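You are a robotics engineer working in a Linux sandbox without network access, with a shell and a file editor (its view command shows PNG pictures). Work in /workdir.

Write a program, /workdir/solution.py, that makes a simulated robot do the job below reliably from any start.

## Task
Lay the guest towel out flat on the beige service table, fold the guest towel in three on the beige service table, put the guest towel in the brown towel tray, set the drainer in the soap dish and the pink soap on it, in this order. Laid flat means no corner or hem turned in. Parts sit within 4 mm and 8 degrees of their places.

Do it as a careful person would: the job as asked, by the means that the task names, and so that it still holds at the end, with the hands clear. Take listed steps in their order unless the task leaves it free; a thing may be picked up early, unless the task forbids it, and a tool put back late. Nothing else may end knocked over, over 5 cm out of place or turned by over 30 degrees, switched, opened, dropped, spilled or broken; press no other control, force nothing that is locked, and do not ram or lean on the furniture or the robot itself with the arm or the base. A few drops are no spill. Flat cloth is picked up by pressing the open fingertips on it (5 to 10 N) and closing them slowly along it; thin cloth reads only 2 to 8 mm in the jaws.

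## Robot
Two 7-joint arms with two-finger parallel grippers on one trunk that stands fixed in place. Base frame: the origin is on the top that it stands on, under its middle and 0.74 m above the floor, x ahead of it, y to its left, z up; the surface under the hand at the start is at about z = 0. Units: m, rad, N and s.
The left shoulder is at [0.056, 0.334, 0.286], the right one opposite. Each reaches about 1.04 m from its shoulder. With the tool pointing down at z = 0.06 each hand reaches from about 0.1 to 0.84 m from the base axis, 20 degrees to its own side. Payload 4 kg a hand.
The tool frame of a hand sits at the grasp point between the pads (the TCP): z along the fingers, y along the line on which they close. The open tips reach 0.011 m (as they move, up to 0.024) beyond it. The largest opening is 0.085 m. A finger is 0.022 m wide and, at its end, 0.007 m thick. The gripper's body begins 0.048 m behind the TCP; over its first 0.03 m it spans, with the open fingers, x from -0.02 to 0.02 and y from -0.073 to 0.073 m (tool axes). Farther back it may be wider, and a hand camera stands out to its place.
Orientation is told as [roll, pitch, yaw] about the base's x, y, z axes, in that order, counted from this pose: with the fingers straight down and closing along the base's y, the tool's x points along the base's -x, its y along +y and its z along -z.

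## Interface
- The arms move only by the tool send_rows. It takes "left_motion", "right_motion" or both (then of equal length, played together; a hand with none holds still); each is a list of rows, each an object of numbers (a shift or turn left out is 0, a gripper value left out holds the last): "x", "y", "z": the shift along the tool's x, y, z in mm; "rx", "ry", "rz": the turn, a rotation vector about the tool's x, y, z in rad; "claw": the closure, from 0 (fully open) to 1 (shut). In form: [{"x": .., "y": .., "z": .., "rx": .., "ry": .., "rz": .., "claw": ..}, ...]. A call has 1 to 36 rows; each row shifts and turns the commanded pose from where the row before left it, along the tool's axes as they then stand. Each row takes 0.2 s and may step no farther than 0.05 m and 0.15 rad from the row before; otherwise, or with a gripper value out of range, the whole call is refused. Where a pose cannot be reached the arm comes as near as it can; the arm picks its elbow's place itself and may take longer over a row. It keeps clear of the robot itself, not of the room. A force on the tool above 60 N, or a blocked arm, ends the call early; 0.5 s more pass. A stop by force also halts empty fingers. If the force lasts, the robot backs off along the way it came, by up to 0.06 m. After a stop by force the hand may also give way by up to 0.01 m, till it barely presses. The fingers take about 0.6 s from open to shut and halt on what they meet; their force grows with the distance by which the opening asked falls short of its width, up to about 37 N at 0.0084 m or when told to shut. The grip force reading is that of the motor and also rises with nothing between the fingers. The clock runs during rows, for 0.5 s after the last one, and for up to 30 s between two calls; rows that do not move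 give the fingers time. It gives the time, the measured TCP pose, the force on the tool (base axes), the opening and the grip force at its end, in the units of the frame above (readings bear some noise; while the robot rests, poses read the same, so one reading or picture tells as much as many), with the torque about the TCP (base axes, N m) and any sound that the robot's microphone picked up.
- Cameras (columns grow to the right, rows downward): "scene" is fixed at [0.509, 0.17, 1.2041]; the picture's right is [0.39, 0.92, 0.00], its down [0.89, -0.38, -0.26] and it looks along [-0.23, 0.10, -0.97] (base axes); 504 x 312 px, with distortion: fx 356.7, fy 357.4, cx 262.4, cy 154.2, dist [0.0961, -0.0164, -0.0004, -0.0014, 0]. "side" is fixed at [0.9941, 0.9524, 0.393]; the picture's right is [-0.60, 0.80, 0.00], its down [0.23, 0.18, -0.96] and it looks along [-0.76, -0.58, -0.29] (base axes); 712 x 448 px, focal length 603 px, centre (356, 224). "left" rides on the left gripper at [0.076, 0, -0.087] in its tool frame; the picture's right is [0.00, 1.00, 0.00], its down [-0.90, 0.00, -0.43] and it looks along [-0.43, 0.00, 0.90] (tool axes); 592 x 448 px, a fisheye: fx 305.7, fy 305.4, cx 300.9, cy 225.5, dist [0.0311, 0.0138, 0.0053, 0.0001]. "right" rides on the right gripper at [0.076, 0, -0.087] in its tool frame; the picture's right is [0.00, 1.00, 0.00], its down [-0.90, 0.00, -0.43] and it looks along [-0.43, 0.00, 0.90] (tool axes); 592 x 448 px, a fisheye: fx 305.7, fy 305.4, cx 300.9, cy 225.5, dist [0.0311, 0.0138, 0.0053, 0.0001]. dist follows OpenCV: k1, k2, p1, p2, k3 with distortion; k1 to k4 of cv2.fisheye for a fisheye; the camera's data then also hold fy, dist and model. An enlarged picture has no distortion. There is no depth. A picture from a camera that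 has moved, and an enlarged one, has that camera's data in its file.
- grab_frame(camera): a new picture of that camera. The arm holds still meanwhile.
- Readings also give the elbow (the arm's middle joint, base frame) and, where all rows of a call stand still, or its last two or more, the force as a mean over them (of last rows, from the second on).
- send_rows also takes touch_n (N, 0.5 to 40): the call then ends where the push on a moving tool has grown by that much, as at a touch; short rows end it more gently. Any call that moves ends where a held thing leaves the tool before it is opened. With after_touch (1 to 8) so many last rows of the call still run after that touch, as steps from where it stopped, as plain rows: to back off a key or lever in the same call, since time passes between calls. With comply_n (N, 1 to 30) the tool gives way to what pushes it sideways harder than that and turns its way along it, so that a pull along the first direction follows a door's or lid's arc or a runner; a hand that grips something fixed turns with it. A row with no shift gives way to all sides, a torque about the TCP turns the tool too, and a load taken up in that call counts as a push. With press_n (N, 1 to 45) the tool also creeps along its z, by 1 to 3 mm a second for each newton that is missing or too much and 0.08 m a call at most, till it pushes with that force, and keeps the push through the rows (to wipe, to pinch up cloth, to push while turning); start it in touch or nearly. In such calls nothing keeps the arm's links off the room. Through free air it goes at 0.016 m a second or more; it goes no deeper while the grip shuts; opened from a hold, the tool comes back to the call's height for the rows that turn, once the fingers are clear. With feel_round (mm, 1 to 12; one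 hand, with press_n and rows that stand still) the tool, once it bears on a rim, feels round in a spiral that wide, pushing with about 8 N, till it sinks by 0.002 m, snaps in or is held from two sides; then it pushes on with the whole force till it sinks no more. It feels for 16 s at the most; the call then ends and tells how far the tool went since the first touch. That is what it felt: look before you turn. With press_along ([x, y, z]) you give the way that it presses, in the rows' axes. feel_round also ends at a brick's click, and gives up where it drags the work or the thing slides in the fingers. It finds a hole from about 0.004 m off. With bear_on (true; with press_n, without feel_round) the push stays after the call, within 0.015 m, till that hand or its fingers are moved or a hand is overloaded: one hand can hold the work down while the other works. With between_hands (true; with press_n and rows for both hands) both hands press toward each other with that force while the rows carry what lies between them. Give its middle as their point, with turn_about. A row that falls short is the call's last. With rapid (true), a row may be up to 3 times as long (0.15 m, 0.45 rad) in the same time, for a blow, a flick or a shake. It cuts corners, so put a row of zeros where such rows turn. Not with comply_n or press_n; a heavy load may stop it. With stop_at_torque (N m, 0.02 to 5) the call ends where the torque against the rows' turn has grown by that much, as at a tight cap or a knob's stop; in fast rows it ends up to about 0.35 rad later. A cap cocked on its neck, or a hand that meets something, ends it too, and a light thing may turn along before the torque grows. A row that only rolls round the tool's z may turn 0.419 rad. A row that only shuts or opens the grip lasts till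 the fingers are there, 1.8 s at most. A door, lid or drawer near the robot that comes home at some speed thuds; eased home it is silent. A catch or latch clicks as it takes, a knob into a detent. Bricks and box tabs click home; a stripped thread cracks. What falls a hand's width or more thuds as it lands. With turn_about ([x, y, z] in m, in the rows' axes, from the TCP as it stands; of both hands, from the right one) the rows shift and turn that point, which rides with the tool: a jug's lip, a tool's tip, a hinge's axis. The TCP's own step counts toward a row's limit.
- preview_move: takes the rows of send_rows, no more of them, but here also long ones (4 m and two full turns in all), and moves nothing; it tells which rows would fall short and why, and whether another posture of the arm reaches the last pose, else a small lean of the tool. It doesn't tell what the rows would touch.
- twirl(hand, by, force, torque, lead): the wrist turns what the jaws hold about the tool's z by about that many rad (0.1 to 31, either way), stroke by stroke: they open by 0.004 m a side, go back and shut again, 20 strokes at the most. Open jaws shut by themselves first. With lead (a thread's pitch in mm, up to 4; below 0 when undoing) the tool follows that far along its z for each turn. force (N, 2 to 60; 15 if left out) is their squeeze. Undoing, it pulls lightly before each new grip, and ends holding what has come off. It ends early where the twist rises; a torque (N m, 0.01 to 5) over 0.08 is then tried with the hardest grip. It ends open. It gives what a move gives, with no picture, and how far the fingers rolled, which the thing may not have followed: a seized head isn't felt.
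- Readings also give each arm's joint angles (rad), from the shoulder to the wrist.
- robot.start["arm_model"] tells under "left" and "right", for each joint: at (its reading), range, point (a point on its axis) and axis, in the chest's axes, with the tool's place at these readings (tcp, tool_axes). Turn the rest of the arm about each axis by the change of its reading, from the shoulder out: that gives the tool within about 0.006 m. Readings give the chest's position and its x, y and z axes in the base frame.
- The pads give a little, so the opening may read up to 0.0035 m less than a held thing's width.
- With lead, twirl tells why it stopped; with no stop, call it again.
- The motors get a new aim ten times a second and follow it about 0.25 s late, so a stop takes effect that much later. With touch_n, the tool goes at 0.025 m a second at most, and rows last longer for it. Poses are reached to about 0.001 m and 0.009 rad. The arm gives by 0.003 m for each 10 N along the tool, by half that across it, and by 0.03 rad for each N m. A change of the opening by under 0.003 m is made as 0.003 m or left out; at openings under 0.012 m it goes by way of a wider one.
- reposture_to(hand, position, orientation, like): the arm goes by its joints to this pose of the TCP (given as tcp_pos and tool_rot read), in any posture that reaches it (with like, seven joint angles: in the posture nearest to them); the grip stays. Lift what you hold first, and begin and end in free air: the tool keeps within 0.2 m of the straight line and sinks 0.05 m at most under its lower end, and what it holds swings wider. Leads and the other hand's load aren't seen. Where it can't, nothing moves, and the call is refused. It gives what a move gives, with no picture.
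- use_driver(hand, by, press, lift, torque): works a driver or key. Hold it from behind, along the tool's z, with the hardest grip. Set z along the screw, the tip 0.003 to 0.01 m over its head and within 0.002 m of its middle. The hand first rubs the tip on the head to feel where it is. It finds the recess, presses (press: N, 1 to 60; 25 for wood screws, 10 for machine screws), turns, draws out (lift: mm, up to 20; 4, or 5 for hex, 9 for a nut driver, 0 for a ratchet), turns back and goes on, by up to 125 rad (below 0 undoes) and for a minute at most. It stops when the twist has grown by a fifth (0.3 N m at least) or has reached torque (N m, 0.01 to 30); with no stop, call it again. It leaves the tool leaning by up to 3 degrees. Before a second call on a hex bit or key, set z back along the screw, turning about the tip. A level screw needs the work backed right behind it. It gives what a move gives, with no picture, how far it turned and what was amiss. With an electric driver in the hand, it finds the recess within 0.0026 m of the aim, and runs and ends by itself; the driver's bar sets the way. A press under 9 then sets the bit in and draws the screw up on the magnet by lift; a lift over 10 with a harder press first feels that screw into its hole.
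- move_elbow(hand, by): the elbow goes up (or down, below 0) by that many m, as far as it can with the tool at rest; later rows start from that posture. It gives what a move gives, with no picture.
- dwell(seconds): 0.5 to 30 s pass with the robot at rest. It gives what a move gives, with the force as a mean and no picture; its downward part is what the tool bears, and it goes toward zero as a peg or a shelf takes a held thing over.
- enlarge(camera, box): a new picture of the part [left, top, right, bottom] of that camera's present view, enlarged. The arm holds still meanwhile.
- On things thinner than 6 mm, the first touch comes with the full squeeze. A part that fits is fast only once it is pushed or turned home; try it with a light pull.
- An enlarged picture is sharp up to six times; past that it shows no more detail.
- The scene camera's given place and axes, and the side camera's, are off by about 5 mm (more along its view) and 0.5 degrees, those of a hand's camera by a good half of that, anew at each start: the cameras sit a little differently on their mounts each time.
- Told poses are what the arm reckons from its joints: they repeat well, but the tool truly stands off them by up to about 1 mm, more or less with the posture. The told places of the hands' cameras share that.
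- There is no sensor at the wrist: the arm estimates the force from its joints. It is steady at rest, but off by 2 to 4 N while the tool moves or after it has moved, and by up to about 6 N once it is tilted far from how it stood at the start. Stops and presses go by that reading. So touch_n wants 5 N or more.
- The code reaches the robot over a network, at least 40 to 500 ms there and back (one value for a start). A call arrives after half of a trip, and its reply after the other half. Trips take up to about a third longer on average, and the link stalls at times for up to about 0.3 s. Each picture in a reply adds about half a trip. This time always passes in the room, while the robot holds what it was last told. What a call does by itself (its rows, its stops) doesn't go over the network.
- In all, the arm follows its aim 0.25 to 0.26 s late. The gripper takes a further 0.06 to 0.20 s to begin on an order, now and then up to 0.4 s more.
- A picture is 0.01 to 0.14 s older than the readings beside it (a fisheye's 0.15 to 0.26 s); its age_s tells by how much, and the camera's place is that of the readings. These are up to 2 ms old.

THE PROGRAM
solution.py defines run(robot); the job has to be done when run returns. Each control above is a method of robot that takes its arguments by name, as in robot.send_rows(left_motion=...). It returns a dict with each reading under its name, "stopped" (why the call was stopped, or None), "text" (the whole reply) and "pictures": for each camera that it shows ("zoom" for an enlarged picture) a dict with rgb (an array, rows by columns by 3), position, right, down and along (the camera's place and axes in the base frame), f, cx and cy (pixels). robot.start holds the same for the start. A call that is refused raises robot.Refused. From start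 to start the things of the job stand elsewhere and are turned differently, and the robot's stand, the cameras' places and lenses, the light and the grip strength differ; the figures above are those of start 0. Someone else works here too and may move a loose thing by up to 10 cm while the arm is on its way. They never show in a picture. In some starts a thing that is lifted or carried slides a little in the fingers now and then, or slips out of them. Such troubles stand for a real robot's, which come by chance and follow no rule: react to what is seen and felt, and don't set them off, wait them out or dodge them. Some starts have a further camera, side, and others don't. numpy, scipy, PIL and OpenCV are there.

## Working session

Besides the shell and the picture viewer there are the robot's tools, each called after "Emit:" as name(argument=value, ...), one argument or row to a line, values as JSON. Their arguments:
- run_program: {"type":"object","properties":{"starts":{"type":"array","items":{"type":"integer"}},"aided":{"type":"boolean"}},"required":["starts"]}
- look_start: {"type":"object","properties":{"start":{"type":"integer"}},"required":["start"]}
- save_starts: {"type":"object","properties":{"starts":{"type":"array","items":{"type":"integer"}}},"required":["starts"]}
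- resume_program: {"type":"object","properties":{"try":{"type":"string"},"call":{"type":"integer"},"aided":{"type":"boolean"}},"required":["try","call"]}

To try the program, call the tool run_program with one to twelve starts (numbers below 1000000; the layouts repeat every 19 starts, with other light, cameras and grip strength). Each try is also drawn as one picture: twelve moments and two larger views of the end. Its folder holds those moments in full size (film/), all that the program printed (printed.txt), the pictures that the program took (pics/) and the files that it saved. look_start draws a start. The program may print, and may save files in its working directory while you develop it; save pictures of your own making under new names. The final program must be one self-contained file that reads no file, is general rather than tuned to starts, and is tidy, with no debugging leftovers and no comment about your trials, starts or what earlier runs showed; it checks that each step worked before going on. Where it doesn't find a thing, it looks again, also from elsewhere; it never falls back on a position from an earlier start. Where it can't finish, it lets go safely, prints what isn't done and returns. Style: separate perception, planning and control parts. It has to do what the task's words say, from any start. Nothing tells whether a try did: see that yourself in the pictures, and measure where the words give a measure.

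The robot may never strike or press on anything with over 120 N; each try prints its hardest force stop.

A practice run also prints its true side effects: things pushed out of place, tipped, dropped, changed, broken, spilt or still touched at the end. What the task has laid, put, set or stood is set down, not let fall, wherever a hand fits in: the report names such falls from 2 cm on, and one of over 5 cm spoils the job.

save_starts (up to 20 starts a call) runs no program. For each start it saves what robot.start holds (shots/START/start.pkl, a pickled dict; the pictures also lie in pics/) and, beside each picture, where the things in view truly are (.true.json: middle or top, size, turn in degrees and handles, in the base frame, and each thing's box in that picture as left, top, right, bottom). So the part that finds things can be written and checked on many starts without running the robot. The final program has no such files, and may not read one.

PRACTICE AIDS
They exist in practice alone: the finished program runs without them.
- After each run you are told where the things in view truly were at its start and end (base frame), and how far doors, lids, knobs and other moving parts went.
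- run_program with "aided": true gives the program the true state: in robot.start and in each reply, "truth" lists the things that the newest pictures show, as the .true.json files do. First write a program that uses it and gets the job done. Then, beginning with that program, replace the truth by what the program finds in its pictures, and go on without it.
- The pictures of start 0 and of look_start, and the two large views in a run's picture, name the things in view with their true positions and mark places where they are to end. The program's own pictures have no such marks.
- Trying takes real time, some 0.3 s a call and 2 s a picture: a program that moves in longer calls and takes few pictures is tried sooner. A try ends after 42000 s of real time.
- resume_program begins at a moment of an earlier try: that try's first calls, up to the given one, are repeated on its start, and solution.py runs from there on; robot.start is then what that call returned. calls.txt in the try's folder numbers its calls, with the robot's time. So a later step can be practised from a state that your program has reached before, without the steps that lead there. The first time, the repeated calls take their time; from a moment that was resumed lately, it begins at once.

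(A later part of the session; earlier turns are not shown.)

Emit:
run_program(
  starts=[50,51,52,53,54,55,56,57,58,59,65,67],
  aided=true,
)

```text
start 50: the program ran to its end; ended at 548 s after 244 calls; force stops 0; side effects: none; picture: runs/020_start50/film.png
truly, at the start (base frame, m): guest towel middle [0.3, 0.199, 0.024], its own corners [[0.414, 0.151, 0.007], [0.405, 0.256, 0.007], [0.198, 0.271, 0.024], [0.171, 0.149, 0.048]], 26% lying open; beige service table top [0.33, -0.15, 0.0], turned 90.0 degrees; towel tray top [0.469, -0.41, 0.004], turned 69.0 degrees; soap drainer middle [0.58, 0.214, 0.014], turned 180.0 degrees; guest soap middle [0.58, 0.294, 0.015], turned 180.0 degrees; laundry tub middle [0.299, 0.202, 0.033], turned 86.0 degrees; soap dish middle [0.58, 0.12, 0.012], turned 180.0 degrees; soap tray middle [0.58, 0.2, 0.006], turned 90.0 degrees
truly, at the end (base frame, m): guest towel middle [0.479, -0.398, 0.015], its own corners [[0.579, -0.516, 0.034], [0.325, -0.417, 0.031], [0.364, -0.307, 0.012], [0.614, -0.413, 0.014]], 37% lying open; beige service table top [0.33, -0.15, 0.0], turned 90.0 degrees; towel tray top [0.469, -0.41, 0.004], turned 69.0 degrees; soap drainer middle [0.58, 0.12, 0.019], turned -180.0 degrees; guest soap middle [0.581, 0.12, 0.04], turned 180.0 degrees; brown towel tray middle [0.469, -0.41, 0.011], turned 69.0 degrees; laundry tub middle [0.295, 0.203, 0.033], turned 86.0 degrees; soap tray middle [0.58, 0.2, 0.006], turned 90.0 degrees
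The job is done.

start 51: the program ran to its end; ended at 678 s after 312 calls; force stops 0; side effects: none; picture: runs/020_start51/film.png
truly, at the start (base frame, m): guest towel middle [0.291, 0.197, 0.024], its own corners [[0.406, 0.15, 0.007], [0.396, 0.255, 0.007], [0.189, 0.267, 0.024], [0.163, 0.145, 0.048]], 26% lying open; beige service table top [0.33, -0.15, 0.0], turned 90.0 degrees; towel tray top [0.501, -0.38, 0.004], turned 108.0 degrees; soap drainer middle [0.58, 0.214, 0.014], turned 180.0 degrees; guest soap middle [0.58, 0.294, 0.015], turned 180.0 degrees; soap dish middle [0.58, 0.12, 0.012], turned 180.0 degrees; laundry tub middle [0.29, 0.199, 0.033], turned 86.0 degrees; soap tray middle [0.58, 0.2, 0.006], turned 90.0 degrees; brown towel tray middle [0.501, -0.38, 0.011], turned 108.0 degrees
truly, at the end (base frame, m): guest towel middle [0.518, -0.363, 0.015], its own corners [[0.663, -0.388, 0.009], [0.398, -0.439, 0.017], [0.377, -0.317, 0.025], [0.635, -0.27, 0.024]], 35% lying open; beige service table top [0.33, -0.15, 0.0], turned 90.0 degrees; towel tray top [0.511, -0.379, 0.004], turned 108.0 degrees; soap drainer middle [0.58, 0.119, 0.019], turned -179.0 degrees; guest soap middle [0.58, 0.118, 0.04], turned -180.0 degrees; brown towel tray middle [0.511, -0.379, 0.011], turned 108.0 degrees; laundry tub middle [0.282, 0.201, 0.033], turned 86.0 degrees; soap tray middle [0.58, 0.2, 0.006], turned 90.0 degrees
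The fold is untidy; laying the towel out again.
The job is done.

start 52: the program ran to its end; ended at 399 s after 174 calls; force stops 0; side effects: none; picture: runs/020_start52/film.png
truly, at the start (base frame, m): guest towel middle [0.332, 0.214, 0.024], its own corners [[0.447, 0.168, 0.007], [0.436, 0.273, 0.007], [0.229, 0.283, 0.024], [0.204, 0.161, 0.048]], 26% lying open; beige service table top [0.33, -0.15, 0.0], turned 90.0 degrees; towel tray top [0.498, -0.501, 0.004], turned 100.0 degrees; soap drainer middle [0.58, 0.214, 0.014], turned 180.0 degrees; guest soap middle [0.58, 0.294, 0.015], turned 180.0 degrees; soap tray middle [0.58, 0.2, 0.006], turned 90.0 degrees; laundry tub middle [0.331, 0.216, 0.033], turned 87.0 degrees; soap dish middle [0.58, 0.12, 0.012], turned 180.0 degrees
truly, at the end (base frame, m): guest towel middle [0.502, -0.507, 0.014], its own corners [[0.656, -0.562, 0.015], [0.39, -0.593, 0.029], [0.359, -0.473, 0.009], [0.629, -0.453, 0.014]], 37% lying open; beige service table top [0.33, -0.15, 0.0], turned 90.0 degrees; towel tray top [0.498, -0.501, 0.004], turned 100.0 degrees; soap drainer middle [0.58, 0.121, 0.019], turned -180.0 degrees; guest soap middle [0.579, 0.12, 0.04], turned -180.0 degrees; brown towel tray middle [0.498, -0.501, 0.011], turned 100.0 degrees; laundry tub middle [0.318, 0.217, 0.033], turned 87.0 degrees; soap tray middle [0.58, 0.2, 0.006], turned 90.0 degrees
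The job is done.

start 53: the program ran to its end; ended at 343 s after 158 calls; force stops 0; side effects: none; picture: runs/020_start53/film.png
truly, at the start (base frame, m): guest towel middle [0.321, 0.192, 0.024], its own corners [[0.444, 0.21, 0.007], [0.382, 0.295, 0.007], [0.197, 0.201, 0.024], [0.237, 0.083, 0.048]], 27% lying open; beige service table top [0.33, -0.15, 0.0], turned 90.0 degrees; towel tray top [0.515, -0.406, 0.004], turned 103.0 degrees; soap drainer middle [0.58, 0.214, 0.014], turned 180.0 degrees; guest soap middle [0.58, 0.294, 0.015], turned 180.0 degrees; laundry tub middle [0.319, 0.194, 0.033], turned 117.0 degrees; soap dish middle [0.58, 0.12, 0.012], turned 180.0 degrees; soap tray middle [0.58, 0.2, 0.006], turned 90.0 degrees
truly, at the end (base frame, m): guest towel middle [0.522, -0.409, 0.014], its own corners [[0.642, -0.319, 0.02], [0.38, -0.392, 0.014], [0.412, -0.509, 0.029], [0.671, -0.442, 0.029]], 36% lying open; beige service table top [0.33, -0.15, 0.0], turned 90.0 degrees; towel tray top [0.515, -0.406, 0.004], turned 103.0 degrees; soap drainer middle [0.58, 0.12, 0.019], turned -180.0 degrees; guest soap middle [0.581, 0.12, 0.04], turned -180.0 degrees; brown towel tray middle [0.515, -0.406, 0.011], turned 103.0 degrees; laundry tub middle [0.326, 0.197, 0.033], turned 117.0 degrees; soap tray middle [0.58, 0.2, 0.006], turned 90.0 degrees
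The job is done.

start 54: the program ran to its end; ended at 478 s after 225 calls; force stops 0; side effects: none; picture: runs/020_start54/film.png
truly, at the start (base frame, m): guest towel middle [0.296, 0.195, 0.024], its own corners [[0.419, 0.189, 0.007], [0.376, 0.284, 0.007], [0.176, 0.228, 0.024], [0.192, 0.104, 0.048]], 26% lying open; beige service table top [0.33, -0.15, 0.0], turned 90.0 degrees; towel tray top [0.501, -0.512, 0.004], turned 103.0 degrees; soap drainer middle [0.58, 0.214, 0.014], turned 180.0 degrees; guest soap middle [0.58, 0.294, 0.015], turned 180.0 degrees; soap tray middle [0.58, 0.2, 0.006], turned 90.0 degrees; laundry tub middle [0.294, 0.197, 0.033], turned 106.0 degrees; soap dish middle [0.58, 0.12, 0.012], turned 180.0 degrees
truly, at the end (base frame, m): guest towel middle [0.507, -0.501, 0.015], its own corners [[0.647, -0.579, 0.008], [0.379, -0.596, 0.018], [0.365, -0.483, 0.011], [0.633, -0.448, 0.013]], 38% lying open; beige service table top [0.33, -0.15, 0.0], turned 90.0 degrees; towel tray top [0.501, -0.512, 0.004], turned 103.0 degrees; soap drainer middle [0.58, 0.118, 0.019], turned -179.0 degrees; guest soap middle [0.581, 0.117, 0.04], turned -179.0 degrees; brown towel tray middle [0.501, -0.512, 0.011], turned 103.0 degrees; laundry tub middle [0.306, 0.199, 0.033], turned 106.0 degrees; soap tray middle [0.58, 0.2, 0.006], turned 90.0 degrees
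The fold is untidy; laying the towel out again.
The job is done.

start 55: the program ran to its end; ended at 619 s after 281 calls; force stops 0; side effects: none; picture: runs/020_start55/film.png
truly, at the start (base frame, m): guest towel middle [0.304, 0.207, 0.024], its own corners [[0.427, 0.188, 0.007], [0.393, 0.287, 0.007], [0.188, 0.252, 0.024], [0.191, 0.128, 0.048]], 26% lying open; beige service table top [0.33, -0.15, 0.0], turned 90.0 degrees; towel tray top [0.469, -0.421, 0.004], turned 111.0 degrees; soap drainer middle [0.58, 0.214, 0.014], turned 180.0 degrees; guest soap middle [0.58, 0.294, 0.015], turned 180.0 degrees; soap dish middle [0.58, 0.12, 0.012], turned 180.0 degrees; laundry tub middle [0.303, 0.209, 0.033], turned 100.0 degrees; soap tray middle [0.58, 0.2, 0.006], turned 90.0 degrees; brown towel tray middle [0.469, -0.421, 0.011], turned 111.0 degrees
truly, at the end (base frame, m): guest towel middle [0.459, -0.411, 0.014], its own corners [[0.371, -0.544, 0.017], [0.6, -0.405, 0.029], [0.553, -0.299, 0.018], [0.317, -0.435, 0.012]], 37% lying open; beige service table top [0.33, -0.15, 0.0], turned 90.0 degrees; towel tray top [0.465, -0.424, 0.004], turned 111.0 degrees; soap drainer middle [0.58, 0.12, 0.019], turned 180.0 degrees; guest soap middle [0.58, 0.119, 0.04], turned 179.0 degrees; brown towel tray middle [0.465, -0.424, 0.011], turned 111.0 degrees; laundry tub middle [0.307, 0.21, 0.033], turned 100.0 degrees; soap tray middle [0.58, 0.2, 0.006], turned 90.0 degrees
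Trying again: the towel is not where it was seen
The fold is untidy; laying the towel out again.
Trying again: found no way to lay the towel down
The job is done.

start 56: the program ran to its end; ended at 827 s after 383 calls; force stops 0; side effects: none; picture: runs/020_start56/film.png
truly, at the start (base frame, m): guest towel middle [0.255, 0.202, 0.024], its own corners [[0.359, 0.136, 0.007], [0.368, 0.241, 0.007], [0.166, 0.289, 0.024], [0.119, 0.174, 0.048]], 26% lying open; beige service table top [0.33, -0.15, 0.0], turned 90.0 degrees; towel tray top [0.495, -0.499, 0.004], turned 98.0 degrees; soap drainer middle [0.58, 0.214, 0.014], turned 180.0 degrees; guest soap middle [0.58, 0.294, 0.015], turned 180.0 degrees; soap dish middle [0.58, 0.12, 0.012], turned 180.0 degrees; laundry tub middle [0.254, 0.205, 0.033], turned 76.0 degrees; soap tray middle [0.58, 0.2, 0.006], turned 90.0 degrees
truly, at the end (base frame, m): guest towel middle [0.494, -0.488, 0.016], its own corners [[0.623, -0.573, 0.014], [0.362, -0.578, 0.023], [0.348, -0.474, 0.007], [0.614, -0.433, 0.017]], 37% lying open; beige service table top [0.33, -0.15, 0.0], turned 90.0 degrees; towel tray top [0.495, -0.499, 0.004], turned 98.0 degrees; soap drainer middle [0.579, 0.118, 0.019], turned -180.0 degrees; guest soap middle [0.579, 0.12, 0.04], turned -180.0 degrees; brown towel tray middle [0.495, -0.499, 0.011], turned 98.0 degrees; laundry tub middle [0.254, 0.205, 0.033], turned 76.0 degrees; soap tray middle [0.58, 0.2, 0.006], turned 90.0 degrees
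The fold is untidy; laying the towel out again.
The job is done.

start 57: the program ran to its end; ended at 1066 s after 436 calls; force stops 0; side effects: none; picture: runs/020_start57/film.png
truly, at the start (base frame, m): guest towel middle [0.077, 0.527, 0.024], its own corners [[0.2, 0.541, 0.007], [0.141, 0.628, 0.007], [-0.047, 0.54, 0.024], [-0.012, 0.42, 0.048]], 27% lying open; beige service table top [0.18, 0.2, 0.0], turned 90.0 degrees; towel tray top [0.324, -0.174, 0.004], turned 96.0 degrees; soap drainer middle [0.43, 0.564, 0.014], turned 180.0 degrees; guest soap middle [0.43, 0.644, 0.015], turned 180.0 degrees; laundry tub middle [0.075, 0.529, 0.033], turned 115.0 degrees; soap tray middle [0.43, 0.55, 0.006], turned 90.0 degrees; brown towel tray middle [0.324, -0.174, 0.011], turned 96.0 degrees
truly, at the end (base frame, m): guest towel middle [0.332, -0.186, 0.013], its own corners [[0.472, -0.249, 0.015], [0.197, -0.239, 0.013], [0.189, -0.126, 0.013], [0.457, -0.117, 0.036]], 37% lying open; beige service table top [0.18, 0.2, 0.0], turned 90.0 degrees; towel tray top [0.324, -0.174, 0.004], turned 96.0 degrees; soap drainer middle [0.429, 0.471, 0.019], turned -180.0 degrees; guest soap middle [0.428, 0.471, 0.04], turned 180.0 degrees; soap dish middle [0.43, 0.47, 0.012], turned -180.0 degrees; soap tray middle [0.43, 0.55, 0.006], turned 90.0 degrees; brown towel tray middle [0.324, -0.174, 0.011], turned 96.0 degrees
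Trying again: found no way to make the second fold
The job is done.

start 58: the program ran to its end; ended at 362 s after 178 calls; force stops 0; side effects: none; picture: runs/020_start58/film.png
truly, at the start (base frame, m): guest towel middle [0.288, 0.183, 0.024], its own corners [[0.411, 0.2, 0.007], [0.35, 0.286, 0.007], [0.164, 0.192, 0.024], [0.203, 0.074, 0.048]], 27% lying open; beige service table top [0.33, -0.15, 0.0], turned 90.0 degrees; towel tray top [0.489, -0.467, 0.004], turned 72.0 degrees; soap drainer middle [0.58, 0.214, 0.014], turned 180.0 degrees; guest soap middle [0.58, 0.294, 0.015], turned 180.0 degrees; soap dish middle [0.58, 0.12, 0.012], turned 180.0 degrees; soap tray middle [0.58, 0.2, 0.006], turned 90.0 degrees; laundry tub middle [0.287, 0.185, 0.033], turned 117.0 degrees
truly, at the end (base frame, m): guest towel middle [0.499, -0.475, 0.013], its own corners [[0.656, -0.447, 0.016], [0.388, -0.387, 0.027], [0.353, -0.498, 0.02], [0.619, -0.557, 0.014]], 38% lying open; beige service table top [0.33, -0.15, 0.0], turned 90.0 degrees; towel tray top [0.489, -0.467, 0.004], turned 72.0 degrees; soap drainer middle [0.58, 0.118, 0.019], turned -180.0 degrees; guest soap middle [0.58, 0.117, 0.04], turned 179.0 degrees; brown towel tray middle [0.489, -0.467, 0.011], turned 72.0 degrees; laundry tub middle [0.29, 0.186, 0.033], turned 117.0 degrees; soap tray middle [0.58, 0.2, 0.006], turned 90.0 degrees
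The job is done.

start 59: the program ran to its end; ended at 365 s after 180 calls; force stops 0; side effects: none; picture: runs/020_start59/film.png
truly, at the start (base frame, m): guest towel middle [0.278, 0.201, 0.024], its own corners [[0.39, 0.149, 0.007], [0.385, 0.254, 0.007], [0.179, 0.276, 0.024], [0.147, 0.156, 0.048]], 26% lying open; beige service table top [0.33, -0.15, 0.0], turned 90.0 degrees; towel tray top [0.469, -0.415, 0.004], turned 92.0 degrees; soap drainer middle [0.58, 0.214, 0.014], turned 180.0 degrees; guest soap middle [0.58, 0.294, 0.015], turned 180.0 degrees; soap tray middle [0.58, 0.2, 0.006], turned 90.0 degrees; laundry tub middle [0.277, 0.203, 0.033], turned 84.0 degrees; soap dish middle [0.58, 0.12, 0.012], turned 180.0 degrees; brown towel tray middle [0.469, -0.415, 0.011], turned 92.0 degrees
truly, at the end (base frame, m): guest towel middle [0.464, -0.412, 0.013], its own corners [[0.582, -0.332, 0.015], [0.314, -0.383, 0.007], [0.332, -0.493, 0.02], [0.602, -0.463, 0.033]], 36% lying open; beige service table top [0.33, -0.15, 0.0], turned 90.0 degrees; towel tray top [0.469, -0.415, 0.004], turned 92.0 degrees; soap drainer middle [0.579, 0.12, 0.019], turned 180.0 degrees; guest soap middle [0.579, 0.12, 0.04], turned 180.0 degrees; brown towel tray middle [0.469, -0.415, 0.011], turned 92.0 degrees; laundry tub middle [0.277, 0.203, 0.033], turned 84.0 degrees; soap tray middle [0.58, 0.2, 0.006], turned 90.0 degrees
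The job is done.

start 65: the program ran to its end; ended at 574 s after 262 calls; force stops 0; side effects: none; picture: runs/020_start65/film.png
truly, at the start (base frame, m): guest towel middle [0.208, 0.14, 0.024], its own corners [[0.294, 0.052, 0.007], [0.327, 0.151, 0.007], [0.142, 0.246, 0.024], [0.069, 0.145, 0.048]], 27% lying open; beige service table top [0.28, -0.2, 0.0], turned 90.0 degrees; towel tray top [0.464, -0.421, 0.004], turned 87.0 degrees; soap drainer middle [0.53, 0.164, 0.014], turned 180.0 degrees; guest soap middle [0.53, 0.244, 0.015], turned 180.0 degrees; soap dish middle [0.53, 0.07, 0.012], turned 180.0 degrees; soap tray middle [0.53, 0.15, 0.006], turned 90.0 degrees; laundry tub middle [0.208, 0.143, 0.033], turned 63.0 degrees; brown towel tray middle [0.464, -0.421, 0.011], turned 87.0 degrees
truly, at the end (base frame, m): guest towel middle [0.466, -0.428, 0.013], its own corners [[0.328, -0.496, 0.014], [0.601, -0.485, 0.013], [0.608, -0.364, 0.023], [0.333, -0.372, 0.031]], 36% lying open; beige service table top [0.28, -0.2, 0.0], turned 90.0 degrees; towel tray top [0.464, -0.421, 0.004], turned 87.0 degrees; soap drainer middle [0.53, 0.079, 0.019], turned 179.0 degrees; guest soap middle [0.529, 0.078, 0.04], turned 179.0 degrees; brown towel tray middle [0.464, -0.421, 0.011], turned 87.0 degrees; soap tray middle [0.532, 0.159, 0.006], turned 89.0 degrees
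The job is done.

start 67: the program ran to its end; ended at 493 s after 220 calls; force stops 0; side effects: none; picture: runs/020_start67/film.png
truly, at the start (base frame, m): guest towel middle [0.294, 0.189, 0.024], its own corners [[0.385, 0.105, 0.007], [0.413, 0.207, 0.007], [0.222, 0.291, 0.024], [0.156, 0.185, 0.048]], 26% lying open; beige service table top [0.33, -0.15, 0.0], turned 90.0 degrees; towel tray top [0.484, -0.399, 0.004], turned 92.0 degrees; soap drainer middle [0.58, 0.214, 0.014], turned 180.0 degrees; guest soap middle [0.58, 0.294, 0.015], turned 180.0 degrees; soap tray middle [0.58, 0.2, 0.006], turned 90.0 degrees; laundry tub middle [0.294, 0.191, 0.033], turned 66.0 degrees; soap dish middle [0.58, 0.12, 0.012], turned 180.0 degrees
truly, at the end (base frame, m): guest towel middle [0.481, -0.398, 0.014], its own corners [[0.363, -0.37, 0.012], [0.613, -0.357, 0.02], [0.604, -0.482, 0.016], [0.337, -0.48, 0.016]], 39% lying open; beige service table top [0.33, -0.15, 0.0], turned 90.0 degrees; towel tray top [0.484, -0.399, 0.004], turned 92.0 degrees; soap drainer middle [0.58, 0.119, 0.019], turned -180.0 degrees; guest soap middle [0.581, 0.119, 0.04], turned -179.0 degrees; brown towel tray middle [0.484, -0.399, 0.011], turned 92.0 degrees; laundry tub middle [0.284, 0.197, 0.033], turned 66.0 degrees; soap tray middle [0.58, 0.2, 0.006], turned 90.0 degrees
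The job is done.
```

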